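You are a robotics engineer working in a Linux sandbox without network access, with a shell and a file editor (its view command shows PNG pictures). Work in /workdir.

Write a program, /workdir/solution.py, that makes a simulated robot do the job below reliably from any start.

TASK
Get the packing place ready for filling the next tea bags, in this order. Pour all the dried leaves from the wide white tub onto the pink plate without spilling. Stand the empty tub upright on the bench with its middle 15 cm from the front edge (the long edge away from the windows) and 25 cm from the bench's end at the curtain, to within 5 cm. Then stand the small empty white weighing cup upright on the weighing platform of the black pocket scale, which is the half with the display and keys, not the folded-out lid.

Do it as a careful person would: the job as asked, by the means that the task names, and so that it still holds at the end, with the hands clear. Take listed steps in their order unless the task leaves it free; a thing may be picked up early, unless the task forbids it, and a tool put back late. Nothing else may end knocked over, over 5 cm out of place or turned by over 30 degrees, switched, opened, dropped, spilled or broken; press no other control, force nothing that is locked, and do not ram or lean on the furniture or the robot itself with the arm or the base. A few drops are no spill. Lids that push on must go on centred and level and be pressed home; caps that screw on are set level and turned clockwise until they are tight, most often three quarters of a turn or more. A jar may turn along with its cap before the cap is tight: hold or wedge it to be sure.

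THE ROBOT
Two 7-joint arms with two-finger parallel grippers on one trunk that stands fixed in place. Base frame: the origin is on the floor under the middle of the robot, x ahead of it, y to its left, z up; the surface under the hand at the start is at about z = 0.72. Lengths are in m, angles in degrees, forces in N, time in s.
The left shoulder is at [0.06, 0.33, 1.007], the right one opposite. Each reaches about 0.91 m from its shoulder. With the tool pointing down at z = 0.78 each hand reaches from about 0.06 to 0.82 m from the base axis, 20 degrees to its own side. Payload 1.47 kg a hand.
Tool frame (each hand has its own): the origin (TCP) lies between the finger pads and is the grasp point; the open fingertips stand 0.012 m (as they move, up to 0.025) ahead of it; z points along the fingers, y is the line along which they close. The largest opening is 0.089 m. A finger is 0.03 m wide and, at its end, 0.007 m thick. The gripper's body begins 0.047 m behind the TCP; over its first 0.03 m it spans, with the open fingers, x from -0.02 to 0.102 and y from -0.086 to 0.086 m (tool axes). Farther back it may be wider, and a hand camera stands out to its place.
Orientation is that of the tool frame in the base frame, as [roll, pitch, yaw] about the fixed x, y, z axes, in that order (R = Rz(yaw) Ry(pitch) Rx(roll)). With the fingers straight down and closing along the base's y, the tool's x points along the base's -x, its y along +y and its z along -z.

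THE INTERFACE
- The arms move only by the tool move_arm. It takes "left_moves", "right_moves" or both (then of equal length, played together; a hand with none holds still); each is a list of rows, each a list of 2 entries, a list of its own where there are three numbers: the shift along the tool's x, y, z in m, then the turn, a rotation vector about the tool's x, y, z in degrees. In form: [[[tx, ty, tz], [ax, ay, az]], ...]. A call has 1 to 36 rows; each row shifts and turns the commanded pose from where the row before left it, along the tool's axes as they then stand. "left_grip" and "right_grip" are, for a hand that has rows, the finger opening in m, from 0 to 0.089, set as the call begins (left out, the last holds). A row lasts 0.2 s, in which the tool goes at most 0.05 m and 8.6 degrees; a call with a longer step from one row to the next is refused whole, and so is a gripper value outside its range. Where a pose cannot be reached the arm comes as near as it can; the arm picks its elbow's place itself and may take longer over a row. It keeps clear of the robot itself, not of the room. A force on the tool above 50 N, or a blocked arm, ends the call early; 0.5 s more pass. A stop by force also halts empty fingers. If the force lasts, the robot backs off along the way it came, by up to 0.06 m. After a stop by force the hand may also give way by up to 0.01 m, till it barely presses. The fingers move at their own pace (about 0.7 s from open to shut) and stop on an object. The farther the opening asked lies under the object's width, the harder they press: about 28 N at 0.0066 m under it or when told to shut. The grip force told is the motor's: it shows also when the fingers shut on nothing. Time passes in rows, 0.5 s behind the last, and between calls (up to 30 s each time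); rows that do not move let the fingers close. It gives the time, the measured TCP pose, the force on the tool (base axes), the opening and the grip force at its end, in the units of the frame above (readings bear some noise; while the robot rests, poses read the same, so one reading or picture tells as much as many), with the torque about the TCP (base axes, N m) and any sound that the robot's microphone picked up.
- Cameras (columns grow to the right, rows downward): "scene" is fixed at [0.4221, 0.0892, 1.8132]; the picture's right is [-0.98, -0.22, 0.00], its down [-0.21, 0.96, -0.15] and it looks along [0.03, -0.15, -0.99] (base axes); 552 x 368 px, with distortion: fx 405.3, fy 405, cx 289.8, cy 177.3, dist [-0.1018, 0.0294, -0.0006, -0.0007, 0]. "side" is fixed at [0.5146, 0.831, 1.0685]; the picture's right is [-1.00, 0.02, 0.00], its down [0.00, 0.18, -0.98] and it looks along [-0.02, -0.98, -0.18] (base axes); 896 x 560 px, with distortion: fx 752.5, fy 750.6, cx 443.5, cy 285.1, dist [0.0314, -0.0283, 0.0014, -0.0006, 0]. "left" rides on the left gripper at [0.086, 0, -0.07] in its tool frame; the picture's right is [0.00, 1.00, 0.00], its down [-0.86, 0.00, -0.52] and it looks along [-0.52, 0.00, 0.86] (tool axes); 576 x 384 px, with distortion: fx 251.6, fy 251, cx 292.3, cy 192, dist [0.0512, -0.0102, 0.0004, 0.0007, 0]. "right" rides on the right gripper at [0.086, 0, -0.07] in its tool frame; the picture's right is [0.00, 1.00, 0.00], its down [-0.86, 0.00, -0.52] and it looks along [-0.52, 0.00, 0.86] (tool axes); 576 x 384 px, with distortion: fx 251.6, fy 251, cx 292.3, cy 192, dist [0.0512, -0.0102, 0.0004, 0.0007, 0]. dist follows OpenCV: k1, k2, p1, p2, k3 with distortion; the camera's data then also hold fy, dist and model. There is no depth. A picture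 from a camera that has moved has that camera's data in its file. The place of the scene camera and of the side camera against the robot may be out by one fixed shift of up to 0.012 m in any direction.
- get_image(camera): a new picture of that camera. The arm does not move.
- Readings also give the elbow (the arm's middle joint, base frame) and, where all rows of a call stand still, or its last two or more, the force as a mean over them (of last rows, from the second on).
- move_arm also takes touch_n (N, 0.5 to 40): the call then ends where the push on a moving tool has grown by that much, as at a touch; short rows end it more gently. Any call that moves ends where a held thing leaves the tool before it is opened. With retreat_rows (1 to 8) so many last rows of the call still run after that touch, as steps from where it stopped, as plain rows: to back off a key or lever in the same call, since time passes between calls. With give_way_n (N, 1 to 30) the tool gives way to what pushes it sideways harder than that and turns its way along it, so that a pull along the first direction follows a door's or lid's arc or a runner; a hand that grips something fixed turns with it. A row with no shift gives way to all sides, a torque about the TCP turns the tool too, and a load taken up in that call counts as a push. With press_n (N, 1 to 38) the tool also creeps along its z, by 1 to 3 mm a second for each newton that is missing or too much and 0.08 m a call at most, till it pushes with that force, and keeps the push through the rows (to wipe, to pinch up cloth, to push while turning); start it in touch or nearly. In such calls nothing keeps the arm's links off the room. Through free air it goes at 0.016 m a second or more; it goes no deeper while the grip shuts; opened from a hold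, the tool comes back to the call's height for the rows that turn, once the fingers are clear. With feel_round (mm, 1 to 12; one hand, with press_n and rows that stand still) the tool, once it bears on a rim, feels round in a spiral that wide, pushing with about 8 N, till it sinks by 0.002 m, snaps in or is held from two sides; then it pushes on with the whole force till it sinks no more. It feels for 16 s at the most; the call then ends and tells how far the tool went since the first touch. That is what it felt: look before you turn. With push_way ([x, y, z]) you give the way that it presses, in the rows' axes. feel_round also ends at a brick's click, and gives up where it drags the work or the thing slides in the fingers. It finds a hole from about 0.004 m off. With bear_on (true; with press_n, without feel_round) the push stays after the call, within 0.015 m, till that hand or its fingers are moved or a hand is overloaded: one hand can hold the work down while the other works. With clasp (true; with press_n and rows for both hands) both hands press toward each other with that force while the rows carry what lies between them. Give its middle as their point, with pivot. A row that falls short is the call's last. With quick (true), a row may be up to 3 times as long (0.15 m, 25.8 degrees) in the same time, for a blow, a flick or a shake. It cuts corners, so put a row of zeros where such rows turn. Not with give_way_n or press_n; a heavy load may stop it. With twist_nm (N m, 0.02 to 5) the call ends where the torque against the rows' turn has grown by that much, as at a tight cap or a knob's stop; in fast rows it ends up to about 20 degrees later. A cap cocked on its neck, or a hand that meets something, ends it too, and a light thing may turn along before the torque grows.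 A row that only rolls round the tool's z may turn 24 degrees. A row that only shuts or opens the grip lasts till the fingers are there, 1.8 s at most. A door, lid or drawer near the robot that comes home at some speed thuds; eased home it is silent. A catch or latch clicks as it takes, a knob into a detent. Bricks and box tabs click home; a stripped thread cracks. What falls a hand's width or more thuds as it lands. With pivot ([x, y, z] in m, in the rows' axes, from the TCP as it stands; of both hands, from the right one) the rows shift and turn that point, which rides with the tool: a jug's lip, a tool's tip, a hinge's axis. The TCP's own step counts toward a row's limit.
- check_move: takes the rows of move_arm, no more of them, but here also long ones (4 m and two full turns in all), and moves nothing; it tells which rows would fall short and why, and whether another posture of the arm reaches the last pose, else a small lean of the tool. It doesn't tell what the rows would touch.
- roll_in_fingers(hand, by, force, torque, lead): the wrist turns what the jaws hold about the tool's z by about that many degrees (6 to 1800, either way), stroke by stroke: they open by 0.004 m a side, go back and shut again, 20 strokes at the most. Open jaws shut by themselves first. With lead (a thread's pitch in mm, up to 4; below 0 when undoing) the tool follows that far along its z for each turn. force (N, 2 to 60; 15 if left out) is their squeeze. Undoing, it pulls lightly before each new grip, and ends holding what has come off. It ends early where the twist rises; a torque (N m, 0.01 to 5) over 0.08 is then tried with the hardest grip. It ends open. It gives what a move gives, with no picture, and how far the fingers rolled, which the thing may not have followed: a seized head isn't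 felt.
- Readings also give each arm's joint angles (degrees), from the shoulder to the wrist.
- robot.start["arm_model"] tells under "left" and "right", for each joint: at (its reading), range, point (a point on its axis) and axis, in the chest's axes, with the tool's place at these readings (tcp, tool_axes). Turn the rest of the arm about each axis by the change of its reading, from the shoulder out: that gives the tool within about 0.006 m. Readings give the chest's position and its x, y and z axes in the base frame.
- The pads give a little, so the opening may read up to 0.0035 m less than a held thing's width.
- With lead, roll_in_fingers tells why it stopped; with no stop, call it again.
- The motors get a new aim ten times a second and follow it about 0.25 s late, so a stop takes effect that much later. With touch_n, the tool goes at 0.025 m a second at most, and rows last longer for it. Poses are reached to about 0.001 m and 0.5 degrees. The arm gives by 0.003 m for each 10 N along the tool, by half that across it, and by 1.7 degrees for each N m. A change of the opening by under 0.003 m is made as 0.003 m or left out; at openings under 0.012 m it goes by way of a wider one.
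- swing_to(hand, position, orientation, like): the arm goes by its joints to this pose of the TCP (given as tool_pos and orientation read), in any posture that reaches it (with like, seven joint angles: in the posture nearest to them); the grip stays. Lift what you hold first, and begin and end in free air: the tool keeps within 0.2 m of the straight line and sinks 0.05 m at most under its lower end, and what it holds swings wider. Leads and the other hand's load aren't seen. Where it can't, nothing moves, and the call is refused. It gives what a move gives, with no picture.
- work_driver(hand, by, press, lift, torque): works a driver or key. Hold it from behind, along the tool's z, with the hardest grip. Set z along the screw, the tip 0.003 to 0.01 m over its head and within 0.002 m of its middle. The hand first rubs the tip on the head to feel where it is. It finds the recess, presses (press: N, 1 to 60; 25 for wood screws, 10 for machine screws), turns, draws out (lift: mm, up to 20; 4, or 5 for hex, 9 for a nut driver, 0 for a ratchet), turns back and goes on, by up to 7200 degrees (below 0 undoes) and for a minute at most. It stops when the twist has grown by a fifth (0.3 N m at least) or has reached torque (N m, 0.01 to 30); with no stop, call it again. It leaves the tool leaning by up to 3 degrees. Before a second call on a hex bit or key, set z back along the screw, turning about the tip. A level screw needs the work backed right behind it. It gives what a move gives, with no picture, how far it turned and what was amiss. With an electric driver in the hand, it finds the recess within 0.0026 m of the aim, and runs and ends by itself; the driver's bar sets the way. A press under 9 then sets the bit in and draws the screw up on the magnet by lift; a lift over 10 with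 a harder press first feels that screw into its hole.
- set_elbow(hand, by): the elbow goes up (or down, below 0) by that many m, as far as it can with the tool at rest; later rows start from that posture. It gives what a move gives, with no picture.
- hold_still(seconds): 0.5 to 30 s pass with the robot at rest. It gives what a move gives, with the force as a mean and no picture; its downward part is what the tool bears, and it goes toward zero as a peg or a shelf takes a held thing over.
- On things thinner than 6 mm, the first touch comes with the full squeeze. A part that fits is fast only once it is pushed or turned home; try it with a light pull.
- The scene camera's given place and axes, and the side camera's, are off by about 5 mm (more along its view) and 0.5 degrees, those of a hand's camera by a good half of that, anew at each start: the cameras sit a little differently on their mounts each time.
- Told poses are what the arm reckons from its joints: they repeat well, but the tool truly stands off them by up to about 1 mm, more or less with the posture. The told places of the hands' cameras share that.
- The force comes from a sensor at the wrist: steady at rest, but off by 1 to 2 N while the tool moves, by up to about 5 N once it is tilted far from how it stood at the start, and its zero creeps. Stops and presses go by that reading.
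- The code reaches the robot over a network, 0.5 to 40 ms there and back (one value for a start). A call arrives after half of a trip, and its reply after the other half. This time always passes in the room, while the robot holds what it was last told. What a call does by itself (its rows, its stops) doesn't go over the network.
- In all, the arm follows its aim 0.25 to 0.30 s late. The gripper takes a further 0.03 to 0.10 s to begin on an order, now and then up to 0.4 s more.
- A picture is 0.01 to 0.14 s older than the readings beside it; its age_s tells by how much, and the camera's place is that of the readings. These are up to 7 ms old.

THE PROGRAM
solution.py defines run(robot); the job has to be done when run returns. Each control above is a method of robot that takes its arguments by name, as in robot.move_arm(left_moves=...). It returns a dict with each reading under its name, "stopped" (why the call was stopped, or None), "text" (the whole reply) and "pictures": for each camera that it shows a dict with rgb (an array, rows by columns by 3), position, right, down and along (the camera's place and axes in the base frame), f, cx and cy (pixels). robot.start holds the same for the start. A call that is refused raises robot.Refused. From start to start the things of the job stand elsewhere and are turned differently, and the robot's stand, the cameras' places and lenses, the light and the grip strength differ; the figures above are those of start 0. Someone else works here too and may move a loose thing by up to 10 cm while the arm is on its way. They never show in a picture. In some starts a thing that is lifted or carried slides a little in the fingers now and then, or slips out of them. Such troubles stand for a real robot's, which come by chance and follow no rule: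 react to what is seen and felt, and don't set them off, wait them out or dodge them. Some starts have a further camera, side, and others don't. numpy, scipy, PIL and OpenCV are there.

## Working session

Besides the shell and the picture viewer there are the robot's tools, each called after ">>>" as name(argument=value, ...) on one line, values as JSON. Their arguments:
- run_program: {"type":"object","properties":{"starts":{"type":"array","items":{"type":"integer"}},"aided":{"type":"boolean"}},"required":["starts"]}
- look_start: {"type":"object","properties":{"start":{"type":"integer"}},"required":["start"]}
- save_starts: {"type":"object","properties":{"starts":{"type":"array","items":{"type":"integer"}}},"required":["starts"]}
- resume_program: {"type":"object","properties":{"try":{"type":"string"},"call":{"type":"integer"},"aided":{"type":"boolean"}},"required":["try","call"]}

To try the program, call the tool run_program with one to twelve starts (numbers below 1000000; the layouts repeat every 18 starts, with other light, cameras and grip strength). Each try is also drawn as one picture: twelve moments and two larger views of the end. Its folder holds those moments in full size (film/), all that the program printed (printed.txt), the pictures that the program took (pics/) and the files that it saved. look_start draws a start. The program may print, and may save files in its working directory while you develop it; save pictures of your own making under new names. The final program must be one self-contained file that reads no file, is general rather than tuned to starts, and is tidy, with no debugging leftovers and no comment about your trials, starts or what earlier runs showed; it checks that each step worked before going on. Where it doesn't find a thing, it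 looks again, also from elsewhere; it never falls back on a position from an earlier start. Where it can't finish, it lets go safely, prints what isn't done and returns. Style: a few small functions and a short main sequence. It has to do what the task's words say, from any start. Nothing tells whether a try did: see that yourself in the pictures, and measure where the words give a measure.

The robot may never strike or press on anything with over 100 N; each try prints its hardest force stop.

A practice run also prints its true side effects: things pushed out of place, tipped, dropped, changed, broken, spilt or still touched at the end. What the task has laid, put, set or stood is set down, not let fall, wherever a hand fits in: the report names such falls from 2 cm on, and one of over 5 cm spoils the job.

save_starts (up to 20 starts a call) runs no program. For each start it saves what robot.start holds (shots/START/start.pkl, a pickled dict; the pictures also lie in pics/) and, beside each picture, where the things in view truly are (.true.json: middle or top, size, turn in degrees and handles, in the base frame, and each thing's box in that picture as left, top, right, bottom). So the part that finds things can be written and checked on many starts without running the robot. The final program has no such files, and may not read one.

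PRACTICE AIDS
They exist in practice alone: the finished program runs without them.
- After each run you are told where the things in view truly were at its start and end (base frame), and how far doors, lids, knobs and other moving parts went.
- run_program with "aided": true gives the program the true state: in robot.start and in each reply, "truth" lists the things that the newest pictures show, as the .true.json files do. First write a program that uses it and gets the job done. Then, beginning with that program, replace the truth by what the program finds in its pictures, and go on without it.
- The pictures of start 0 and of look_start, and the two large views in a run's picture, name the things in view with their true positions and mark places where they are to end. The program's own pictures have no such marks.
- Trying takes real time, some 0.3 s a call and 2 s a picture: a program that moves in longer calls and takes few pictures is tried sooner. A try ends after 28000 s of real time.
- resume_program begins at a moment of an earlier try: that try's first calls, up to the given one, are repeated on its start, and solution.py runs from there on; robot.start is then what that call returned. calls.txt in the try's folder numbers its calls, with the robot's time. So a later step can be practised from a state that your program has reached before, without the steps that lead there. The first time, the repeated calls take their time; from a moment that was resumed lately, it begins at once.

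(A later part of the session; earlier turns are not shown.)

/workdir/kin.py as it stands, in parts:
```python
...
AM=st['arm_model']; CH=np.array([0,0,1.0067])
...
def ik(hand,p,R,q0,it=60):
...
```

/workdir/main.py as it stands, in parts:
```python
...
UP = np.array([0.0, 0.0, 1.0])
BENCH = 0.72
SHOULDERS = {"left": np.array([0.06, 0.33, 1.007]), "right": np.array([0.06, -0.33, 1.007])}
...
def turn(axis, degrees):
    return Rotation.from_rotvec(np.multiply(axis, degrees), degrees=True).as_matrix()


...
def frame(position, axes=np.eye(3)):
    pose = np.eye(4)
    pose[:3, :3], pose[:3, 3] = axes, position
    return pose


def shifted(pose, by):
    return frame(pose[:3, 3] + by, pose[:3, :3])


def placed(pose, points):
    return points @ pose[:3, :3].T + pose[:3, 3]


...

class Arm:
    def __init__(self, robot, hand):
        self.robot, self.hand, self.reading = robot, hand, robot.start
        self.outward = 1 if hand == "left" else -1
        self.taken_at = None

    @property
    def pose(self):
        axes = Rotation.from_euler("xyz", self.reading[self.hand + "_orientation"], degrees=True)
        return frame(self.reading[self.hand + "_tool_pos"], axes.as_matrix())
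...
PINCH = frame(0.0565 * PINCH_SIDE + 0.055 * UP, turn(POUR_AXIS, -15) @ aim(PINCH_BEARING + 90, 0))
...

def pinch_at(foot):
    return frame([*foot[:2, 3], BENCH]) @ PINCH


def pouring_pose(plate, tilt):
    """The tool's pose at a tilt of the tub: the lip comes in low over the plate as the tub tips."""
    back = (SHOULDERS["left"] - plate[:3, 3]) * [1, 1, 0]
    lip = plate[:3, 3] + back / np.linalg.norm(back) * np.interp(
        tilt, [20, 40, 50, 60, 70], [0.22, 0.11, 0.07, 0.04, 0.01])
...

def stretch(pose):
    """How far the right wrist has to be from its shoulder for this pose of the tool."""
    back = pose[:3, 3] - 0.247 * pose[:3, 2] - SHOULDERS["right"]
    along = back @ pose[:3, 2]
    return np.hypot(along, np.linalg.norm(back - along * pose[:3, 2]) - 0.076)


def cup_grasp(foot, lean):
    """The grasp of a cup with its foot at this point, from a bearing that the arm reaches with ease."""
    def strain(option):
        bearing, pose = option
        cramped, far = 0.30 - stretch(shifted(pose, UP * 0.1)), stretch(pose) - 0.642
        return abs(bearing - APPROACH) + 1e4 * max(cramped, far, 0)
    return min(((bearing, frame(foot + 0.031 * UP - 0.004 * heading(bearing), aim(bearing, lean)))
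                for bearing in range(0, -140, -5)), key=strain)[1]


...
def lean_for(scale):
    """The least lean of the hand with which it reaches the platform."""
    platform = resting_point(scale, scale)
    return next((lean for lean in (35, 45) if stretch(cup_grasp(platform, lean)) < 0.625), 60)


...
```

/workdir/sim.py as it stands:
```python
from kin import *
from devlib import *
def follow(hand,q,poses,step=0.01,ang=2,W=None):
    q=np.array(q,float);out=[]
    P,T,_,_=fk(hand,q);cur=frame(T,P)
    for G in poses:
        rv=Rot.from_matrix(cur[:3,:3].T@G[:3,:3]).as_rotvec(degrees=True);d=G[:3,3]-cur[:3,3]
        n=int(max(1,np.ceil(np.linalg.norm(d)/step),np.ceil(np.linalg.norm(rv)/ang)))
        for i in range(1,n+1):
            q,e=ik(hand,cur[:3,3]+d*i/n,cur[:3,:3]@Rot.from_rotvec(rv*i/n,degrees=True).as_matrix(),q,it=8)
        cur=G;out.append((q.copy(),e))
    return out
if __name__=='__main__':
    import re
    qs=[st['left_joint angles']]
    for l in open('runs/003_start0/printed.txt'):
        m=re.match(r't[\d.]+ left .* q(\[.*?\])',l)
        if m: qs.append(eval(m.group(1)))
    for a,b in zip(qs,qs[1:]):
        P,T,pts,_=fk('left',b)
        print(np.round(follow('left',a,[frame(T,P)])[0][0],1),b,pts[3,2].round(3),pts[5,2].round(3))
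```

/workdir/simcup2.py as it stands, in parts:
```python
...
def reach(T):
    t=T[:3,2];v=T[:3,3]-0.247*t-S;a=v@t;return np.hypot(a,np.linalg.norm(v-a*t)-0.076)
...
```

```bash
cd /workdir && cut -c1-220 runs/016_start202/out.txt | sed -n '/^18 /,/^45 /p'; echo; cut -c1-220 runs/016_start210/out.txt | sed -n '/^28 /,/^36 /p;/^66 /,/^84 /p'
```

```text
18 pick_tub>lift>see_held>look pic#6
      TRUE tub [0.492 0.264 0.791] yaw 137.0 tilt 1
      fit TUB [0.4921 0.262  0.764 ] tilt 1 yaw 0 score 0.98
19 pour>go t22.3 l p[0.6184, 0.0462, 0.8589] q[32, 34, -8, 90, 8, 53, 53] F[0.0, 0.1, -0.2] w0.0056 g26.3  
20 pour>see_held>look pic#7
      TRUE tub [0.595 0.081 0.814] yaw 138.0 tilt 20
      fit TUB [0.6007 0.0721 0.7903] tilt 21 yaw 2 score 0.96
      fit PLATE [0.7609 0.0574 0.72  ] tilt 0 yaw 0 score 0.55
21 pour>tip>raise_elbow t23.9 l p[0.6181, 0.046, 0.8586] q[32, 34, -8, 90, 8, 53, 53] F[0.1, 0.0, -0.3] w0.0056 g26.7  
22 pour>tip>go t27.1 l p[0.7583, 0.0243, 0.8891] q[8, 45, 16, 81, 42, 26, 15] F[0.8, 1.4, 0.3] w0.0056 g26.3  
23 pour>tip>raise_elbow t27.9 l p[0.7583, 0.0242, 0.8899] q[9, 45, 16, 81, 42, 26, 15] F[1.1, 1.2, 0.5] w0.0056 g26.4  
24 pour>tip>go t31.8 l p[0.7555, 0.0626, 0.8924] q[-26, 60, 57, 89, 78, 18, -48] F[1.2, 2.4, 1.1] w0.0056 g26.2  
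25 pour>tip>raise_elbow t33.4 l p[0.7555, 0.063, 0.8925] q[7, 43, 6, 90, 108, 46, -46] F[1.6, 1.9, 1.0] w0.0056 g26.2  
26 pour>tip>go t38.9 l p[0.722, 0.1194, 0.9149] q[-10, 52, 13, 98, 121, 86, -69] F[1.7, 2.9, 0.6] w0.0056 g26.7  
27 pour>tip>go t44.5 l p[0.6167, 0.0474, 0.8588] q[52, 37, -33, 90, 27, 56, 42] F[0.0, -0.2, 0.1] w0.0056 g27.0  
28 pour>see_held>look pic#8
      fit TUB [0.5994 0.0735 0.7897] tilt 21 yaw 2 score 0.95
29 stand_tub>go t47.6 l p[0.4106, 0.1028, 0.8196] q[75, 17, -41, 125, 6, 56, 62] F[-0.7, -0.3, -0.3] w0.0 g21.8 stopped in row 8 (left hand): the held thing left the tool; the commanded pose is now the measured one 
   TROUBLE stand_tub>go ('the held thing slipped out of the fingers',)
30 let_go>rise>go t48.7 l p[0.4108, 0.1033, 0.8903] q[77, 8, -42, 121, 0, 66, 66] F[-0.4, -0.7, -0.4] w0.0 g23.0  
31 seek>swing t50.5 l p[0.4398, 0.1202, 1.1204] q[19, -15, 10, 110, -2, 77, 30] F[-0.1, 0.2, 0.8] w0.0 g22.4  
32 seek>look pic#9
      TRUE tub [0.422 0.125 0.748] yaw 139.0 tilt 0
      fit CORNER [0.2299 0.4019 0.72  ] tilt 0 yaw -0 score 0.99
33 pick_tub>seek>swing t51.4 l p[0.4401, 0.1204, 1.1201] q[19, -15, 10, 110, -2, 77, 30] F[0.1, 0.1, 0.7] w0.0 g23.1  
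34 pick_tub>seek>look pic#10
      fit TUB [0.4221 0.1251 0.72  ] tilt 0 yaw 0 score 1.00
35 pick_tub>swing t53.1 l p[0.4525, 0.0774, 0.9046] q[48, 14, -13, 109, -3, 71, 68] F[-0.7, -0.3, 0.0] w0.0 g22.6  
36 pick_tub>grip t54.2 l p[0.4519, 0.0774, 0.9047] q[48, 14, -13, 109, -3, 71, 68] F[-0.6, -0.3, 0.0] w0.0444 g0.0  
37 pick_tub>close_in>go t55.2 l p[0.4527, 0.0764, 0.8658] q[47, 17, -13, 111, -2, 66, 68] F[-0.4, -0.4, -0.2] w0.0448 g0.0  
38 pick_tub>close_in>look pic#11
      fit TUB [0.4244 0.1236 0.7226] tilt 0 yaw 0 score 1.00
39 pick_tub>close_in>go t56.2 l p[0.4544, 0.0766, 0.8142] q[46, 22, -12, 114, -2, 59, 67] F[-0.7, -0.6, 0.1] w0.0448 g0.2  
40 pick_tub>close_in>look pic#12
      fit TUB [0.4236 0.1236 0.7219] tilt 0 yaw 0 score 1.00
41 pick_tub>close_in>go t58.7 l p[0.4533, 0.0752, 0.7754] q[46, 26, -12, 115, -1, 53, 68] F[-0.2, -0.1, -0.4] w0.0448 g0.0  
42 pick_tub>close_in>look pic#13
      fit TUB [0.4232 0.1236 0.7219] tilt 0 yaw 0 score 1.00
43 pick_tub>lift>grip t60.0 l p[0.4531, 0.0749, 0.7752] q[46, 26, -12, 115, -1, 53, 68] F[-0.6, -0.1, -0.1] w0.0059 g27.0  
44 pick_tub>lift>go t61.3 l p[0.4532, 0.0754, 0.821] q[46, 21, -12, 114, -2, 59, 68] F[-0.7, 0.3, -0.8] w0.0059 g27.1  
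45 pick_tub>lift>see_held>look pic#14

28 pour>see_held>look pic#8
      TRUE tub [0.589 0.121 0.817] yaw -4.0 tilt 19
      fit TUB [0.5922 0.1167 0.7916] tilt 20 yaw 1 score 0.82
29 stand_tub>go t48.8 l p[0.4119, 0.1528, 0.8195] q[52, 9, -23, 132, -4, 53, 64] F[-0.3, -0.7, 0.2] w0.0 g18.1 stopped in row 8 (left hand): the held thing left the tool; the commanded pose is now the measured one 
   TROUBLE stand_tub>go ('the held thing slipped out of the fingers',)
30 let_go>rise>go t50.0 l p[0.4118, 0.1533, 0.8904] q[52, 1, -22, 128, -7, 65, 66] F[-0.2, -0.7, 0.0] w0.0 g18.2  
31 seek>swing t51.4 l p[0.4399, 0.1194, 1.1199] q[19, -16, 10, 110, -2, 76, 30] F[-0.6, -0.1, -0.4] w0.0 g17.8  
32 seek>look pic#9
      TRUE tub [0.429 0.171 0.748] yaw -21.0 tilt 0
      fit CORNER [0.231  0.4499 0.72  ] tilt 0 yaw -0 score 0.99
33 pick_tub>seek>swing t52.2 l p[0.4401, 0.1196, 1.1202] q[20, -15, 10, 110, -2, 77, 30] F[-0.5, 0.0, -0.3] w0.0 g18.1  
34 pick_tub>seek>look pic#10
      fit TUB [0.4296 0.1724 0.72  ] tilt 0 yaw 0 score 0.99
35 pick_tub>swing t54.0 l p[0.4602, 0.1245, 0.9042] q[49, 11, -20, 113, -3, 70, 63] F[-0.2, -0.6, 0.2] w0.0 g17.3  
36 pick_tub>grip t55.2 l p[0.4598, 0.1245, 0.9049] q[50, 11, -20, 113, -4, 70, 63] F[-0.5, -0.6, 0.1] w0.0452 g0.1  
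66 pick_cup>lift>go t93.6 r p[0.5298, 0.0277, 0.7959] q[68, 37, -25, 104, -31, 42, 107] F[0.4, 0.1, -0.5] w0.0556 g2.6  
67 pick_cup>lift>see_held>look pic#21
      TRUE cup [0.533 0.025 0.782] yaw -85.0 tilt 0
      fit CUP [0.5342 0.0265 0.7657] tilt 0 yaw 0 score 0.88
68 stand_cup>go t95.8 r p[0.6566, -0.0387, 0.7957] q[52, 46, -24, 91, -28, 37, 93] F[0.2, 0.3, -0.1] w0.0556 g3.7  
69 stand_cup>see_held>look pic#22
      TRUE cup [ 0.66  -0.041  0.782] yaw -85.0 tilt 0
      fit CUP [ 0.6615 -0.0394  0.7659] tilt 0 yaw 0 score 0.63
      fit SCALE [ 0.7482 -0.1076  0.7279] tilt 0 yaw -73 score 0.93
70 stand_cup>go t98.1 r p[0.6956, -0.072, 0.796] q[47, 48, -23, 87, -26, 36, 88] F[0.1, 0.2, -0.4] w0.0552 g2.4 stopped in row 7 (right hand): the held thing left the tool; the commanded pose is now the measured one 
   TROUBLE stand_cup>go ('stopped in row 7 (right hand): the held thing left the tool; the commanded pose is now the measured one',)
71 let_go>go t101.4 r p[0.5299, 0.0282, 0.7973] q[68, 37, -25, 104, -31, 42, 108] F[0.2, -0.1, -0.4] w0.0552 g2.2  
72 let_go>set_down>go t106.1 r p[0.5309, 0.028, 0.7516] q[68, 43, -25, 103, -31, 37, 110] F[0.2, 0.1, -0.1] w0.0552 g2.7 stopped in row 21 (right hand): the force on the tool changed by as much as was asked; the commande
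73 let_go>set_down>grip t107.3 r p[0.5309, 0.028, 0.7516] q[68, 43, -25, 103, -31, 37, 110] F[0.2, 0.1, -0.1] w0.0848 g0.1  
74 let_go>set_down>go t109.8 r p[0.5109, 0.0414, 0.8248] q[71, 33, -24, 104, -31, 46, 108] F[0.2, 0.2, -0.2] w0.0848 g0.1  
75 let_go>rise>go t111.0 r p[0.5113, 0.0412, 0.8899] q[72, 27, -24, 103, -31, 53, 104] F[0.2, 0.4, -0.1] w0.0848 g0.0  
76 seek>swing t113.0 r p[0.6204, -0.0806, 1.0497] q[48, 7, -22, 107, -19, 39, 39] F[0.2, 0.2, -0.1] w0.0848 g0.0  
77 seek>look pic#23
      TRUE cup [0.534 0.026 0.738] yaw -80.0 tilt 0
      fit SCALE [ 0.7509 -0.1069  0.72  ] tilt 0 yaw -73 score 0.95
      fit SCALE [ 0.7513 -0.1069  0.7196] tilt 0 yaw -73 score 0.89
      fit SCALE [ 0.7425 -0.167   0.72  ] tilt 0 yaw 107 score 0.58
78 pick_cup>seek>swing t116.2 r p[0.4398, -0.1202, 1.12] q[19, -16, 11, 110, -2, 76, 30] F[0.0, 0.2, -0.5] w0.0848 g0.0  
79 pick_cup>seek>look pic#24
      fit CUP [0.5365 0.0321 0.72  ] tilt 0 yaw 0 score 0.97
80 pick_cup>swing t118.8 r p[0.5334, 0.0339, 0.8811] q[69, 30, -25, 101, -30, 51, 101] F[0.3, 0.1, 0.0] w0.0848 g0.1  
81 pick_cup>grip t119.7 r p[0.5333, 0.0343, 0.8812] q[69, 30, -25, 101, -30, 51, 101] F[0.1, 0.3, 0.0] w0.0888 g0.1  
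82 pick_cup>close_in>go t120.7 r p[0.5333, 0.0346, 0.8416] q[69, 33, -24, 102, -30, 47, 104] F[0.1, 0.1, 0.0] w0.0888 g0.0  
83 pick_cup>close_in>look pic#25
      fit CUP [0.5358 0.0269 0.7234] tilt 0 yaw 0 score 0.99
84 pick_cup>close_in>go t121.8 r p[0.5325, 0.0296, 0.7904] q[68, 38, -25, 104, -32, 41, 108] F[0.2, 0.2, 0.2] w0.0888 g0.1  
```

```bash
cd /workdir && cat kin.py; sed -n 1,60p clear.py; ls runs | grep -i "start8$"; cat > t2.py <<'E'
import json,glob
for s in range(18):
    T={}
    for f in glob.glob(f'shots/{s}/**/*.true.json',recursive=True):
        j=json.load(open(f))
        for t in (j if isinstance(j,list) else j.get('things',[])): T[t['name']]=t
    g=lambda n:[round(x,3) for x in T[n].get('centre',T[n].get('top'))][:2] if n in T else None
    print(s,'tub',g('leaf tub'),'cup',g('weighing cup'),'plate',g('plastic plate'),'scale',g('scale platform'))
E
python3 t2.py
```

```text
import pickle,numpy as np
from scipy.spatial.transform import Rotation as Rot
st=pickle.load(open('/workdir/shots/0/start.pkl','rb'))
AM=st['arm_model']; CH=np.array([0,0,1.0067])
def fk(hand,q):
    m=AM[hand]; R=np.eye(3); t=np.zeros(3); pts=[];axs=[]
    for a,p,ax,qq in zip(m['at'],m['point'],m['axis'],q):
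        p=np.array(p);ax=np.array(ax)/np.linalg.norm(ax)
        pts.append(R@p+t+CH);axs.append(R@ax)
        r=Rot.from_rotvec(ax*np.radians(qq-a)).as_matrix()
        t=t+R@(p-r@p);R=R@r
    T=Rot.from_matrix(np.array(m['tool_axes']).T).as_matrix()
    return R@np.array(m['tcp'])+t+CH,R@T,np.array(pts),np.array(axs)
def ik(hand,p,R,q0,it=60):
    q=np.array(q0,float);rg=np.array(AM[hand]['range'])
    for _ in range(it):
        P,T,pts,axs=fk(hand,q)
        e=np.r_[p-P,0.3*Rot.from_matrix(R@T.T).as_rotvec()]
        if np.linalg.norm(e)<1e-4:break
        J=np.r_[np.cross(axs,P-pts).T,0.3*axs.T]
        dq=J.T@np.linalg.solve(J@J.T+1e-4*np.eye(6),e)
        dq*=min(1,0.2/np.abs(dq).max())
        q=np.clip(q+np.degrees(dq),rg[:,0],rg[:,1])
    return q,np.linalg.norm(e)
from sim import *
import json,glob
def things(s):
    th={}
    for f in glob.glob(f'shots/{s}/pics/*.true.json'):
        for t in json.load(open(f))['things']: th[t['name']]=t
    return th
a=np.radians(np.arange(0,360,6))
def sackpts(plate):
    return np.vstack([np.c_[plate[0]-0.038+0.064*k*np.cos(a),plate[1]-0.467+0.102*k*np.sin(a),0*a+z] for z,k in [(z,1) for z in np.arange(0.73,0.99,0.02)]+[(1.01,0.8),(1.03,0.5),(1.06,0.2),(1.09,0.3)]])
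def spheres(q):
    P,T,pts,ax=fk('right',q);w=pts[5];f=unit(ax[4]*np.sign(ax[4]@(w-pts[3])));t=T[:,2]
    S=[(w-0.07*ax[5],0.042,'bulge'),(w-0.07*ax[5]-0.05*f,0.038,'b2'),(w-0.045*ax[5]-0.1*f,0.038,'b3'),(w-0.17*f,0.045,'fore'),(w,0.05,'w')]
    S+=[(P-d*t,0.048,'hand') for d in(0.25,0.2,0.15,0.1)]+[(P-0.06*t+s*0.07*T[:,1],0.016,'kn') for s in(-1,1)]+[(P+0.086*T[:,0]-0.08*t,0.025,'cam')]
    return S
def clearance(q,K):
    return min((np.linalg.norm(K-c,axis=1).min()-r,n) for c,r,n in spheres(q))
def lowest(q): return min((c[2]-r,n) for c,r,n in spheres(q))
S0=np.array([0.06,-0.33,1.007])
def wrist(T): return T[:3,3]-0.247*T[:3,2]-0.076*T[:3,0]
def stretch(T):
    t=T[:3,2];v=T[:3,3]-0.247*t-S0;a=v@t;return np.hypot(a,np.linalg.norm(v-a*t)-0.076)
def like(T,sgn=1):
    w=wrist(T)-[0.06,-0.33*sgn,0];h=np.degrees(np.arctan2(w[1],w[0]));yaw=np.degrees(np.arctan2(T[0,1],-T[1,1]))
    return [sgn*h,20,0,110,0,30,sgn*(h-yaw)]
def sh(T,d): T=T.copy();T[:3,3]+=d;return T
if __name__=='__main__':
    K=sackpts([0.815,0.06])
    for q in([4,72,0,52,-67,4,70],[4,88,3,32,-42,8,42],[12,67,-15,60,-76,-3,91]):print(clearance(q,K),lowest(q))
    import re
    for l in open('runs/004_start10/printed.txt'):
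        m=re.search(r'right p\[0\.9.* q(\[.*?\])',l)
        if m:q=eval(m.group(1));print('004',q,clearance(q,K))
    for d in sorted(glob.glob('runs/013*')):
        s=int(d.split('start')[1])%18;K=sackpts(things(s)['plastic plate']['centre'])
        qs=[(eval(m.group(2)),m.group(1)) for l in open(d+'/out.txt') for m in [re.search(r'^(\d+) .* r p.* q(\[.*?\]) F',l)] if m]
        print(s,min((round(clearance(q,K)[0],3),clearance(q,K)[1],n) for q,n in qs))
    K=sackpts([0.815,0.06]);rng=np.random.default_rng(0)
    for b in (55,60,65,70,75):
        for az in (5,0,-5,-10,-15,-20):
            T=frame(aim(az,b),[0.924,-0.229,0.77]);R=[]
            for j3 in(-60,-30,0,30,60):
              for j5 in(-60,0,60):
                q,e=ik('right',T[:3,3],T[:3,:3],[5-j3/6,85,j3,35,j5,0,-j5],it=100)
                if e<5e-4:R.append((round(clearance(q,K)[0],3),q.round().astype(int).tolist(),round(lowest(q)[0],3)))
            print(b,az,round(stretch(T),3),max(R) if R else None,min(R)[0] if R else '')
005_start8
0 tub [0.476, 0.033] cup [0.355, -0.223] plate [0.815, 0.01] scale [0.789, -0.178]
1 tub [0.302, -0.174] cup [0.417, -0.399] plate [0.765, 0.01] scale [0.751, -0.189]
2 tub [0.466, 0.257] cup [0.406, -0.251] plate [0.765, 0.06] scale [0.849, -0.224]
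3 tub [0.339, 0.178] cup [0.317, -0.224] plate [0.765, 0.06] scale [0.493, -0.12]
4 tub [0.49, 0.267] cup [0.46, -0.094] plate [0.765, 0.06] scale [0.77, -0.144]
5 tub [0.528, 0.223] cup [0.578, -0.059] plate [0.815, 0.06] scale [0.857, -0.236]
6 tub [0.375, 0.164] cup [0.336, -0.094] plate [0.815, 0.06] scale [0.777, -0.12]
7 tub [0.392, -0.039] cup [0.504, -0.288] plate [0.815, 0.01] scale [0.752, -0.172]
8 tub [0.398, -0.194] cup [0.254, -0.13] plate [0.765, 0.01] scale [0.752, -0.205]
9 tub [0.323, 0.252] cup [0.329, -0.334] plate [0.765, 0.11] scale [0.727, -0.07]
10 tub [0.404, 0.044] cup [0.49, -0.243] plate [0.815, 0.06] scale [0.922, -0.229]
11 tub [0.378, 0.037] cup [0.304, -0.199] plate [0.765, 0.11] scale [0.727, -0.07]
12 tub [0.506, 0.291] cup [0.533, 0.025] plate [0.765, 0.11] scale [0.747, -0.108]
13 tub [0.469, 0.138] cup [0.393, -0.103] plate [0.865, 0.11] scale [0.593, -0.045]
14 tub [0.519, 0.209] cup [0.493, -0.409] plate [0.815, 0.01] scale [0.79, -0.208]
15 tub [0.368, -0.057] cup [0.494, -0.432] plate [0.765, 0.01] scale [0.727, -0.17]
16 tub [0.446, 0.123] cup [0.336, -0.14] plate [0.765, 0.11] scale [0.754, -0.109]
17 tub [0.358, 0.028] cup [0.546, -0.276] plate [0.815, 0.01] scale [0.782, -0.186]
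```

```bash
cd /workdir && python3 - <<'E'
s=open('main.py').read()
old=s[s.index("def stretch(pose):"):s.index("def cup_grasp(")]
s=s.replace(old,'')
s=s.replace('''class Arm:
''','''def stretch(hand, pose):
    """How far the wrist has to be from its shoulder for this pose of the tool."""
    back = pose[:3, 3] - 0.247 * pose[:3, 2] - SHOULDERS[hand]
    along = back @ pose[:3, 2]
    return np.hypot(along, np.linalg.norm(back - along * pose[:3, 2]) - 0.076)


class Arm:
''')
s=s.replace('0.30 - stretch(shifted(pose, UP * 0.1)), stretch(pose) - 0.642','0.30 - stretch("right", shifted(pose, UP * 0.1)), stretch("right", pose) - 0.642')
s=s.replace('if stretch(cup_grasp(platform, lean)) < 0.625','if stretch("right", cup_grasp(platform, lean)) < 0.625')
s=s.replace('''def pinch_at(foot):
    return frame([*foot[:2, 3], BENCH]) @ PINCH
''','''def pinch_at(foot):
    """The pinch of a standing tub, turned round it as far as is needed to be in easy reach."""
    for by in range(0, -150, -5):
        pose = frame([*foot[:2, 3], BENCH], turn(UP, by)) @ PINCH
        if stretch("left", pose) < 0.61:
            break
    return pose
''')
open('main.py','w').write(s)
E
cat > t3.py <<'E'
from main import *
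import kin
np.set_printoptions(suppress=True,precision=3)
print(kin.AM['left']['range'])
for xy in [(0.398,-0.194),(0.302,-0.174),(0.368,-0.057),(0.392,-0.039),(0.476,0.033),(0.528,0.223),(0.398,-0.294),(0.302,-0.274),(0.49,-0.194),(0.323,0.35),(0.28,0.25)]:
    f=frame([*xy,BENCH]);p0=f@PINCH;p=pinch_at(f)
    by=np.degrees(np.arctan2(*(p@np.linalg.inv(p0))[[1,0],0]))
    r=[]
    for h in (0,0.13):
        T=shifted(p,UP*h)
        wrist = placed(T, np.array([-0.076, 0, -0.247])) - SHOULDERS['left']
        bearing, yaw = np.degrees([np.arctan2(wrist[1], wrist[0]), np.arctan2(T[0, 1], -T[1, 1])])
        q,e=kin.ik('left',T[:3,3],T[:3,:3],[-bearing,20,0,110,0,30,yaw-bearing],it=200);r.append((round(stretch('left',T),3),q.round().astype(int).tolist(),round(e,4)))
    print(xy,'std',round(stretch('left',p0),3),'by',round(by),r)
E
python3 t3.py
```

```text
[[-175.0, 175.0], [-116.0, 118.0], [-175.0, 175.0], [-3.0, 181.0], [-175.0, 175.0], [-95.0, 178.0], [-175.0, 175.0]]
(0.398, -0.194) std 0.671 by -65 [(np.float64(0.607), [70, 56, -6, 65, -8, 68, 36], np.float64(0.0001)), (np.float64(0.624), [69, 49, -6, 55, -8, 85, 34], np.float64(0.0))]
(0.302, -0.174) std 0.606 by 0 [(np.float64(0.606), [64, 55, 0, 65, 2, 75, 95], np.float64(0.0)), (np.float64(0.625), [63, 48, -1, 54, 2, 92, 95], np.float64(0.0001))]
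(0.368, -0.057) std 0.542 by 0 [(np.float64(0.542), [54, 40, -2, 90, 0, 65, 85], np.float64(0.0001)), (np.float64(0.563), [54, 31, -2, 83, 0, 81, 84], np.float64(0.0))]
(0.392, -0.039) std 0.542 by 0 [(np.float64(0.542), [52, 41, -2, 90, -1, 65, 82], np.float64(0.0001)), (np.float64(0.564), [52, 31, -2, 82, -1, 81, 82], np.float64(0.0))]
(0.476, 0.033) std 0.551 by 0 [(np.float64(0.551), [42, 42, -3, 87, -3, 65, 73], np.float64(0.0)), (np.float64(0.572), [42, 33, -3, 79, -3, 81, 72], np.float64(0.0))]
(0.528, 0.223) std 0.498 by 0 [(np.float64(0.498), [26, 33, -6, 103, -7, 56, 57], np.float64(0.0)), (np.float64(0.52), [25, 22, -5, 97, -7, 73, 55], np.float64(0.0))]
(0.398, -0.294) std 0.757 by -110 [(np.float64(0.609), [74, 58, -7, 63, -10, 58, -2], np.float64(0.0)), (np.float64(0.624), [74, 50, -6, 55, -10, 73, -5], np.float64(0.0001))]
(0.302, -0.274) std 0.697 by -90 [(np.float64(0.607), [82, 56, -7, 64, -9, 65, 24], np.float64(0.0001)), (np.float64(0.623), [81, 49, -6, 55, -9, 81, 21], np.float64(0.0))]
(0.49, -0.194) std 0.724 by -85 [(np.float64(0.608), [64, 57, -7, 64, -10, 62, 12], np.float64(0.0001)), (np.float64(0.623), [64, 49, -7, 55, -10, 77, 9], np.float64(0.0001))]
(0.323, 0.35) std 0.263 by 0 [(np.float64(0.263), [19, -2, -8, 155, -18, 38, 58], np.float64(0.0)), (np.float64(0.302), [19, -22, -6, 148, -14, 65, 53], np.float64(0.0))]
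(0.28, 0.25) std 0.264 by 0 [(np.float64(0.264), [38, -3, -7, 156, -11, 41, 72], np.float64(0.0)), (np.float64(0.305), [38, -22, -5, 147, -9, 68, 69], np.float64(0.0))]
```

```bash
cd /workdir && cat main.py harness.py > solution.py
```

```text
(no output)
```

>>> run_program(starts=[206,212,213,214,215,216,217,224], aided=true)

```text
start 206: the program ran to its end; ended at 99 s after 60 calls; force stops 0; side effects: none; picture: runs/017_start206/film.png
truly, at the start (base frame, m): leaf tub middle [0.398, -0.194, 0.748], turned 46.0 degrees; plastic plate middle [0.765, 0.01, 0.734], turned -90.0 degrees; packing bench top [0.585, -0.31, 0.72], turned -90.0 degrees; weighing cup middle [0.254, -0.13, 0.738], turned 89.0 degrees; scale platform top [0.752, -0.205, 0.74], turned -82.0 degrees; crimping iron jaw middle [0.601, -0.143, 0.735], turned to 16.0 degrees (shut 16.0, open 0.0); mini crimping iron middle [0.632, -0.162, 0.735], turned 93.0 degrees; unsealed tea bag middle [0.599, 0.013, 0.725], its own corners [[0.621, 0.053, 0.726], [0.567, 0.046, 0.726], [0.577, -0.024, 0.725], [0.631, -0.016, 0.725]], 100% lying open; dried leaf middle [0.574, -0.074, 0.724], turned 45.0 degrees; dried leaf middle [0.586, -0.062, 0.724], turned 8.0 degrees; leaf sack middle [0.727, -0.457, 0.908], turned -90.0 degrees
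truly, at the end (base frame, m): leaf tub middle [0.382, 0.1, 0.748], turned 110.0 degrees; plastic plate middle [0.765, 0.01, 0.734], turned -90.0 degrees; packing bench top [0.585, -0.31, 0.72], turned -90.0 degrees; weighing cup middle [0.752, -0.205, 0.758], turned 125.0 degrees; scale platform top [0.752, -0.205, 0.74], turned -82.0 degrees; scale tare key middle [0.717, -0.228, 0.737], slid to -0.0 (shut 0.0, open 0.002); scale power key middle [0.706, -0.229, 0.737], slid to -0.0 (shut 0.0, open 0.002); pocket scale middle [0.739, -0.205, 0.732], turned -82.0 degrees; scale lid middle [0.748, -0.265, 0.739], turned to 180.0 degrees (shut 0.0, open 180.0); crimping iron switch middle [0.639, -0.181, 0.747], slid to 0.007 (shut 0.0, open 0.007); mini crimping iron middle [0.632, -0.162, 0.735], turned 93.0 degrees; dried leaf middle [0.822, -0.229, 0.724], turned -60.0 degrees; dried leaf middle [0.739, -0.309, 0.724], turned 10.0 degrees; crimping iron jaw middle [0.601, -0.143, 0.735], turned to 16.0 degrees (shut 16.0, open 0.0); plastic spoon middle [0.769, -0.025, 0.73], turned 72.0 degrees; dried leaf middle [0.586, -0.062, 0.724], turned 8.0 degrees
truly, parts that move: crimping iron jaw turns from 16 (shut) to 0 (open) degrees: 16 at the start, 16 to 16 on the way, 16 at the end; crimping iron switch slides from 0 (shut) to 7 (open) mm: 7 at the start, 7 to 7 on the way, 7 at the end; scale power key slides from 0 (shut) to 2 (open) mm: -0 at the start, -0 to -0 on the way, -0 at the end; scale tare key slides from 0 (shut) to 2 (open) mm: -0 at the start, -0 to -0 on the way, -0 at the end; scale lid turns from 0 (shut) to 180 (open) degrees: 180 at the start, 180 to 180 on the way, 180 at the end

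start 212: the program ran to its end; ended at 152 s after 100 calls; force stops 0; side effects: weigh cup tipped; picture: runs/017_start212/film.png
truly, at the start (base frame, m): leaf tub middle [0.519, 0.209, 0.748], turned -36.0 degrees; plastic plate middle [0.815, 0.01, 0.734], turned -90.0 degrees; packing bench top [0.635, -0.31, 0.72], turned -90.0 degrees; weighing cup middle [0.493, -0.409, 0.738], turned 13.0 degrees; scale platform top [0.79, -0.208, 0.74], turned -100.0 degrees; crimping iron jaw middle [0.651, -0.143, 0.735], turned to 16.0 degrees (shut 16.0, open 0.0); dried leaf middle [0.624, -0.074, 0.724], turned 45.0 degrees; dried leaf middle [0.636, -0.062, 0.724], turned 8.0 degrees; mini crimping iron middle [0.682, -0.162, 0.735], turned 93.0 degrees
truly, at the end (base frame, m): leaf tub middle [0.434, 0.098, 0.748], turned -39.0 degrees; plastic plate middle [0.815, 0.01, 0.734], turned -90.0 degrees; packing bench top [0.635, -0.31, 0.72], turned -90.0 degrees; weighing cup middle [0.617, -0.313, 0.748], turned 122.0 degrees; scale platform top [0.79, -0.208, 0.74], turned -100.0 degrees; leaf sack middle [0.777, -0.457, 0.908], turned -90.0 degrees
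truly, parts that move: crimping iron jaw turns from 16 (shut) to 0 (open) degrees: 16 at the start, 16 to 16 on the way, 16 at the end; crimping iron switch slides from 0 (shut) to 7 (open) mm: 7 at the start, 7 to 7 on the way, 7 at the end; scale power key slides from 0 (shut) to 2 (open) mm: -0 at the start, -0 to -0 on the way, -0 at the end; scale tare key slides from 0 (shut) to 2 (open) mm: -0 at the start, -0 to -0 on the way, -0 at the end; scale lid turns from 0 (shut) to 180 (open) degrees: 180 at the start, 180 to 180 on the way, 180 at the end
Stopped: the cup was not found. Not done: stand the cup on the scale.

start 213: the program ran to its end; ended at 94 s after 60 calls; force stops 0; side effects: none; picture: runs/017_start213/film.png
truly, at the start (base frame, m): leaf tub middle [0.368, -0.057, 0.748], turned -132.0 degrees; plastic plate middle [0.765, 0.01, 0.734], turned -90.0 degrees; packing bench top [0.585, -0.31, 0.72], turned -90.0 degrees; weighing cup middle [0.494, -0.432, 0.738], turned -18.0 degrees; scale platform top [0.727, -0.17, 0.74], turned -96.0 degrees; unsealed tea bag middle [0.599, 0.013, 0.725], its own corners [[0.621, 0.053, 0.726], [0.567, 0.046, 0.726], [0.577, -0.024, 0.725], [0.631, -0.016, 0.725]], 100% lying open; crimping iron jaw middle [0.601, -0.143, 0.735], turned to 16.0 degrees (shut 16.0, open 0.0); dried leaf middle [0.574, -0.074, 0.724], turned 45.0 degrees; dried leaf middle [0.586, -0.062, 0.724], turned 8.0 degrees; mini crimping iron middle [0.632, -0.162, 0.735], turned 93.0 degrees
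truly, at the end (base frame, m): leaf tub middle [0.387, 0.095, 0.748], turned -131.0 degrees; plastic plate middle [0.765, 0.01, 0.734], turned -90.0 degrees; packing bench top [0.585, -0.31, 0.72], turned -90.0 degrees; weighing cup middle [0.727, -0.169, 0.758], turned 16.0 degrees; scale platform top [0.727, -0.17, 0.74], turned -96.0 degrees; scale tare key middle [0.687, -0.183, 0.737], slid to -0.0 (shut 0.0, open 0.002); scale power key middle [0.676, -0.182, 0.737], slid to -0.0 (shut 0.0, open 0.002); crimping iron switch middle [0.639, -0.181, 0.747], slid to 0.007 (shut 0.0, open 0.007); pocket scale middle [0.714, -0.167, 0.732], turned -96.0 degrees; scale lid middle [0.708, -0.227, 0.739], turned to 180.0 degrees (shut 0.0, open 180.0); mini crimping iron middle [0.632, -0.162, 0.735], turned 93.0 degrees; crimping iron jaw middle [0.601, -0.143, 0.735], turned to 16.0 degrees (shut 16.0, open 0.0); dried leaf middle [0.822, -0.229, 0.724], turned -60.0 degrees; dry stalk middle [0.747, -0.291, 0.724], turned -90.0 degrees; dried leaf middle [0.586, -0.062, 0.724], turned 8.0 degrees; plastic spoon middle [0.769, -0.025, 0.73], turned 71.0 degrees
truly, parts that move: crimping iron jaw turns from 16 (shut) to 0 (open) degrees: 16 at the start, 16 to 16 on the way, 16 at the end; scale power key slides from 0 (shut) to 2 (open) mm: -0 at the start, -0 to -0 on the way, -0 at the end; scale tare key slides from 0 (shut) to 2 (open) mm: -0 at the start, -0 to -0 on the way, -0 at the end; crimping iron switch slides from 0 (shut) to 7 (open) mm: 7 at the start, 7 to 7 on the way, 7 at the end; scale lid turns from 0 (shut) to 180 (open) degrees: 180 at the start, 180 to 180 on the way, 180 at the end

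start 214: the program ran to its end; ended at 94 s after 64 calls; force stops 0; side effects: none; picture: runs/017_start214/film.png
truly, at the start (base frame, m): leaf tub middle [0.446, 0.123, 0.748], turned 91.0 degrees; plastic plate middle [0.765, 0.11, 0.734], turned -90.0 degrees; packing bench top [0.585, -0.21, 0.72], turned -90.0 degrees; weighing cup middle [0.336, -0.14, 0.738], turned 50.0 degrees; scale platform top [0.754, -0.109, 0.74], turned 88.0 degrees; crimping iron jaw middle [0.601, -0.043, 0.735], turned to 16.0 degrees (shut 16.0, open 0.0); crimping iron switch middle [0.639, -0.081, 0.747], slid to 0.007 (shut 0.0, open 0.007); mini crimping iron middle [0.632, -0.062, 0.735], turned 93.0 degrees; dried leaf middle [0.574, 0.026, 0.724], turned 45.0 degrees; unsealed tea bag middle [0.599, 0.113, 0.725], its own corners [[0.621, 0.153, 0.726], [0.567, 0.146, 0.726], [0.577, 0.076, 0.725], [0.631, 0.084, 0.725]], 100% lying open; dried leaf middle [0.586, 0.038, 0.724], turned 8.0 degrees; leaf sack middle [0.727, -0.357, 0.908], turned -90.0 degrees
truly, at the end (base frame, m): leaf tub middle [0.383, 0.2, 0.748], turned 89.0 degrees; plastic plate middle [0.765, 0.11, 0.734], turned -90.0 degrees; packing bench top [0.585, -0.21, 0.72], turned -90.0 degrees; weighing cup middle [0.754, -0.107, 0.758], turned 100.0 degrees; scale platform top [0.754, -0.109, 0.74], turned 88.0 degrees; scale lid middle [0.769, -0.05, 0.739], turned to 180.0 degrees (shut 0.0, open 180.0); pocket scale middle [0.767, -0.111, 0.732], turned 88.0 degrees; scale tare key middle [0.792, -0.093, 0.737], slid to -0.0 (shut 0.0, open 0.002); scale power key middle [0.803, -0.093, 0.737], slid to -0.0 (shut 0.0, open 0.002); crimping iron switch middle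 [0.639, -0.081, 0.747], slid to 0.007 (shut 0.0, open 0.007); mini crimping iron middle [0.632, -0.062, 0.735], turned 93.0 degrees; dried leaf middle [0.822, -0.129, 0.724], turned -60.0 degrees; dry stalk middle [0.747, -0.191, 0.724], turned -90.0 degrees; dried leaf middle [0.739, -0.209, 0.724], turned 10.0 degrees; crimping iron jaw middle [0.601, -0.043, 0.735], turned to 16.0 degrees (shut 16.0, open 0.0); plastic spoon middle [0.769, 0.075, 0.73], turned 71.0 degrees
truly, parts that move: crimping iron jaw turns from 16 (shut) to 0 (open) degrees: 16 at the start, 16 to 16 on the way, 16 at the end; crimping iron switch slides from 0 (shut) to 7 (open) mm: 7 at the start, 7 to 7 on the way, 7 at the end; scale lid turns from 0 (shut) to 180 (open) degrees: 180 at the start, 180 to 180 on the way, 180 at the end; scale tare key slides from 0 (shut) to 2 (open) mm: -0 at the start, -0 to -0 on the way, -0 at the end; scale power key slides from 0 (shut) to 2 (open) mm: -0 at the start, -0 to -0 on the way, -0 at the end

start 215: the program ran to its end; ended at 154 s after 100 calls; force stops 0; side effects: weigh cup tipped; picture: runs/017_start215/film.png
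truly, at the start (base frame, m): leaf tub middle [0.358, 0.028, 0.748], turned -154.0 degrees; plastic plate middle [0.815, 0.01, 0.734], turned -90.0 degrees; packing bench top [0.635, -0.31, 0.72], turned -90.0 degrees; weighing cup middle [0.546, -0.276, 0.738], turned 50.0 degrees; scale platform top [0.782, -0.186, 0.74], turned -28.0 degrees; leaf sack middle [0.777, -0.457, 0.908], turned -90.0 degrees; crimping iron jaw middle [0.651, -0.143, 0.735], turned to 16.0 degrees (shut 16.0, open 0.0); mini crimping iron middle [0.682, -0.162, 0.735], turned 93.0 degrees; scale power key middle [0.774, -0.237, 0.737], slid to -0.0 (shut 0.0, open 0.002); scale tare key middle [0.779, -0.227, 0.737], slid to -0.0 (shut 0.0, open 0.002); pocket scale middle [0.774, -0.197, 0.732], turned -28.0 degrees; dried leaf middle [0.624, -0.074, 0.724], turned 45.0 degrees; dried leaf middle [0.636, -0.062, 0.724], turned 8.0 degrees; scale lid middle [0.828, -0.225, 0.739], turned to 180.0 degrees (shut 0.0, open 180.0); crimping iron cord middle [0.703, -0.59, 0.729]; unsealed tea bag middle [0.649, 0.013, 0.725], its own corners [[0.671, 0.053, 0.726], [0.617, 0.046, 0.726], [0.627, -0.023, 0.725], [0.681, -0.016, 0.725]], 100% lying open
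truly, at the end (base frame, m): leaf tub middle [0.437, 0.099, 0.748], turned -162.0 degrees; plastic plate middle [0.815, 0.01, 0.734], turned -90.0 degrees; packing bench top [0.635, -0.31, 0.72], turned -90.0 degrees; weighing cup middle [0.583, -0.267, 0.744], turned 73.0 degrees; scale platform top [0.782, -0.186, 0.74], turned -28.0 degrees; leaf sack middle [0.777, -0.457, 0.908], turned -90.0 degrees
truly, parts that move: crimping iron jaw turns from 16 (shut) to 0 (open) degrees: 16 at the start, 16 to 16 on the way, 16 at the end; scale power key slides from 0 (shut) to 2 (open) mm: -0 at the start, -0 to -0 on the way, -0 at the end; scale tare key slides from 0 (shut) to 2 (open) mm: -0 at the start, -0 to -0 on the way, -0 at the end; scale lid turns from 0 (shut) to 180 (open) degrees: 180 at the start, 180 to 180 on the way, 180 at the end; crimping iron switch slides from 0 (shut) to 7 (open) mm: 7 at the start, 7 to 7 on the way, 7 at the end
Stopped: the cup was not found. Not done: stand the cup on the scale.

start 216: the program ran to its end; ended at 96 s after 60 calls; force stops 0; side effects: none; picture: runs/017_start216/film.png
truly, at the start (base frame, m): leaf tub middle [0.476, 0.033, 0.748], turned 121.0 degrees; plastic plate middle [0.815, 0.01, 0.734], turned -90.0 degrees; packing bench top [0.635, -0.31, 0.72], turned -90.0 degrees; weighing cup middle [0.355, -0.223, 0.738], turned -98.0 degrees; scale platform top [0.789, -0.178, 0.74], turned 14.0 degrees; unsealed tea bag middle [0.649, 0.013, 0.725], its own corners [[0.671, 0.053, 0.726], [0.617, 0.046, 0.726], [0.627, -0.024, 0.725], [0.681, -0.016, 0.725]], 100% lying open; dried leaf middle [0.636, -0.062, 0.724], turned 8.0 degrees; dried leaf middle [0.624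, -0.074, 0.724], turned 45.0 degrees; dried leaf middle [0.702, 0.194, 0.724], turned -15.0 degrees; dried leaf middle [0.695, 0.248, 0.724], turned 15.0 degrees; crimping iron jaw middle [0.651, -0.143, 0.735], turned to 16.0 degrees (shut 16.0, open 0.0); mini crimping iron middle [0.682, -0.162, 0.735], turned 93.0 degrees
truly, at the end (base frame, m): leaf tub middle [0.432, 0.102, 0.748], turned 121.0 degrees; plastic plate middle [0.815, 0.01, 0.734], turned -90.0 degrees; packing bench top [0.635, -0.31, 0.72], turned -90.0 degrees; weighing cup middle [0.789, -0.175, 0.758], turned -50.0 degrees; scale platform top [0.789, -0.178, 0.74], turned 14.0 degrees; crimping iron switch middle [0.689, -0.181, 0.747], slid to 0.007 (shut 0.0, open 0.007); pocket scale middle [0.79, -0.191, 0.732], turned 14.0 degrees; scale tare key middle [0.814, -0.211, 0.737], slid to -0.0 (shut 0.0, open 0.002); scale power key middle [0.817, -0.221, 0.737], slid to -0.0 (shut 0.0, open 0.002); mini crimping iron middle [0.682, -0.162, 0.735], turned 93.0 degrees; scale lid middle [0.849, -0.177, 0.739], turned to 180.0 degrees (shut 0.0, open 180.0); crimping iron jaw middle [0.651, -0.143, 0.735], turned to 16.0 degrees (shut 16.0, open 0.0); dried leaf middle [0.872, -0.229, 0.724], turned -60.0 degrees; dry stalk middle [0.797, -0.291, 0.724], turned -90.0 degrees; dried leaf middle [0.789, -0.309, 0.724], turned 10.0 degrees; plastic spoon middle [0.819, -0.025, 0.73], turned 72.0 degrees
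truly, parts that move: crimping iron jaw turns from 16 (shut) to 0 (open) degrees: 16 at the start, 16 to 16 on the way, 16 at the end; scale tare key slides from 0 (shut) to 2 (open) mm: -0 at the start, -0 to -0 on the way, -0 at the end; scale power key slides from 0 (shut) to 2 (open) mm: -0 at the start, -0 to -0 on the way, -0 at the end; scale lid turns from 0 (shut) to 180 (open) degrees: 180 at the start, 180 to 180 on the way, 180 at the end; crimping iron switch slides from 0 (shut) to 7 (open) mm: 7 at the start, 7 to 7 on the way, 7 at the end

start 217: the program ran to its end; ended at 97 s after 60 calls; force stops 0; side effects: none; picture: runs/017_start217/film.png
truly, at the start (base frame, m): leaf tub middle [0.302, -0.174, 0.748], turned -25.0 degrees; plastic plate middle [0.765, 0.01, 0.734], turned -90.0 degrees; packing bench top [0.585, -0.31, 0.72], turned -90.0 degrees; weighing cup middle [0.417, -0.399, 0.738], turned -146.0 degrees; scale platform top [0.751, -0.189, 0.74], turned -31.0 degrees; unsealed tea bag middle [0.599, 0.013, 0.725], its own corners [[0.621, 0.053, 0.726], [0.567, 0.046, 0.726], [0.577, -0.024, 0.725], [0.631, -0.016, 0.725]], 100% lying open; dried leaf middle [0.586, -0.062, 0.724], turned 8.0 degrees; dried leaf middle [0.574, -0.074, 0.724], turned 45.0 degrees; dried leaf middle [0.652, 0.194, 0.724], turned -15.0 degrees; dried leaf middle [0.645, 0.248, 0.724], turned 15.0 degrees; crimping iron jaw middle [0.601, -0.143, 0.735], turned to 16.0 degrees (shut 16.0, open 0.0); mini crimping iron middle [0.632, -0.162, 0.735], turned 93.0 degrees; plastic spoon middle [0.769, -0.024, 0.73], turned 71.0 degrees; dried leaf middle [0.721, 0.254, 0.724], turned -28.0 degrees
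truly, at the end (base frame, m): leaf tub middle [0.383, 0.097, 0.748], turned -21.0 degrees; plastic plate middle [0.765, 0.01, 0.734], turned -90.0 degrees; packing bench top [0.585, -0.31, 0.72], turned -90.0 degrees; weighing cup middle [0.752, -0.19, 0.758], turned -85.0 degrees; scale platform top [0.751, -0.189, 0.74], turned -31.0 degrees; pocket scale middle [0.742, -0.2, 0.732], turned -31.0 degrees; scale tare key middle [0.746, -0.23, 0.737], slid to -0.0 (shut 0.0, open 0.002); scale power key middle [0.74, -0.24, 0.737], slid to -0.0 (shut 0.0, open 0.002); crimping iron switch middle [0.639, -0.181, 0.747], slid to 0.007 (shut 0.0, open 0.007); scale lid middle [0.794, -0.231, 0.739], turned to 180.0 degrees (shut 0.0, open 180.0); mini crimping iron middle [0.632, -0.162, 0.735], turned 93.0 degrees; crimping iron jaw middle [0.601, -0.143, 0.735], turned to 16.0 degrees (shut 16.0, open 0.0); dry stalk middle [0.747, -0.291, 0.724], turned -90.0 degrees; dried leaf middle [0.739, -0.309, 0.724], turned 10.0 degrees; plastic spoon middle [0.769, -0.025, 0.73], turned 71.0 degrees; dried leaf middle [0.586, -0.062, 0.724], turned 8.0 degrees
truly, parts that move: crimping iron jaw turns from 16 (shut) to 0 (open) degrees: 16 at the start, 16 to 16 on the way, 16 at the end; crimping iron switch slides from 0 (shut) to 7 (open) mm: 7 at the start, 7 to 7 on the way, 7 at the end; scale power key slides from 0 (shut) to 2 (open) mm: -0 at the start, -0 to -0 on the way, -0 at the end; scale tare key slides from 0 (shut) to 2 (open) mm: -0 at the start, -0 to -0 on the way, -0 at the end; scale lid turns from 0 (shut) to 180 (open) degrees: 180 at the start, 180 to 180 on the way, 180 at the end

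start 224: the program ran to its end; ended at 102 s after 66 calls; force stops 0; side effects: none; picture: runs/017_start224/film.png
truly, at the start (base frame, m): leaf tub middle [0.398, -0.194, 0.748], turned 46.0 degrees; plastic plate middle [0.765, 0.01, 0.734], turned -90.0 degrees; packing bench top [0.585, -0.31, 0.72], turned -90.0 degrees; weighing cup middle [0.254, -0.13, 0.738], turned 89.0 degrees; scale platform top [0.752, -0.205, 0.74], turned -82.0 degrees; crimping iron jaw middle [0.601, -0.143, 0.735], turned to 16.0 degrees (shut 16.0, open 0.0); dried leaf middle [0.574, -0.074, 0.724], turned 45.0 degrees; mini crimping iron middle [0.632, -0.162, 0.735], turned 93.0 degrees; dried leaf middle [0.586, -0.062, 0.724], turned 8.0 degrees; unsealed tea bag middle [0.599, 0.013, 0.725], its own corners [[0.621, 0.053, 0.726], [0.567, 0.046, 0.726], [0.577, -0.024, 0.725], [0.631, -0.016, 0.725]], 100% lying open
truly, at the end (base frame, m): leaf tub middle [0.388, 0.1, 0.748], turned 111.0 degrees; plastic plate middle [0.765, 0.01, 0.734], turned -90.0 degrees; packing bench top [0.585, -0.31, 0.72], turned -90.0 degrees; weighing cup middle [0.752, -0.205, 0.758], turned 148.0 degrees; scale platform top [0.752, -0.205, 0.74], turned -82.0 degrees; scale tare key middle [0.717, -0.228, 0.737], slid to -0.0 (shut 0.0, open 0.002); scale power key middle [0.706, -0.229, 0.737], slid to -0.0 (shut 0.0, open 0.002); pocket scale middle [0.739, -0.205, 0.732], turned -82.0 degrees; scale lid middle [0.748, -0.265, 0.739], turned to 180.0 degrees (shut 0.0, open 180.0); crimping iron switch middle [0.639, -0.181, 0.747], slid to 0.007 (shut 0.0, open 0.007); mini crimping iron middle [0.632, -0.162, 0.735], turned 93.0 degrees; dried leaf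 middle [0.822, -0.229, 0.724], turned -60.0 degrees; dried leaf middle [0.739, -0.309, 0.724], turned 10.0 degrees; crimping iron jaw middle [0.601, -0.143, 0.735], turned to 16.0 degrees (shut 16.0, open 0.0); plastic spoon middle [0.769, -0.025, 0.73], turned 71.0 degrees; dried leaf middle [0.586, -0.062, 0.724], turned 8.0 degrees
truly, parts that move: crimping iron jaw turns from 16 (shut) to 0 (open) degrees: 16 at the start, 16 to 16 on the way, 16 at the end; crimping iron switch slides from 0 (shut) to 7 (open) mm: 7 at the start, 7 to 7 on the way, 7 at the end; scale power key slides from 0 (shut) to 2 (open) mm: -0 at the start, -0 to -0 on the way, -0 at the end; scale tare key slides from 0 (shut) to 2 (open) mm: -0 at the start, -0 to -0 on the way, -0 at the end; scale lid turns from 0 (shut) to 180 (open) degrees: 180 at the start, 180 to 180 on the way, 180 at the end
```

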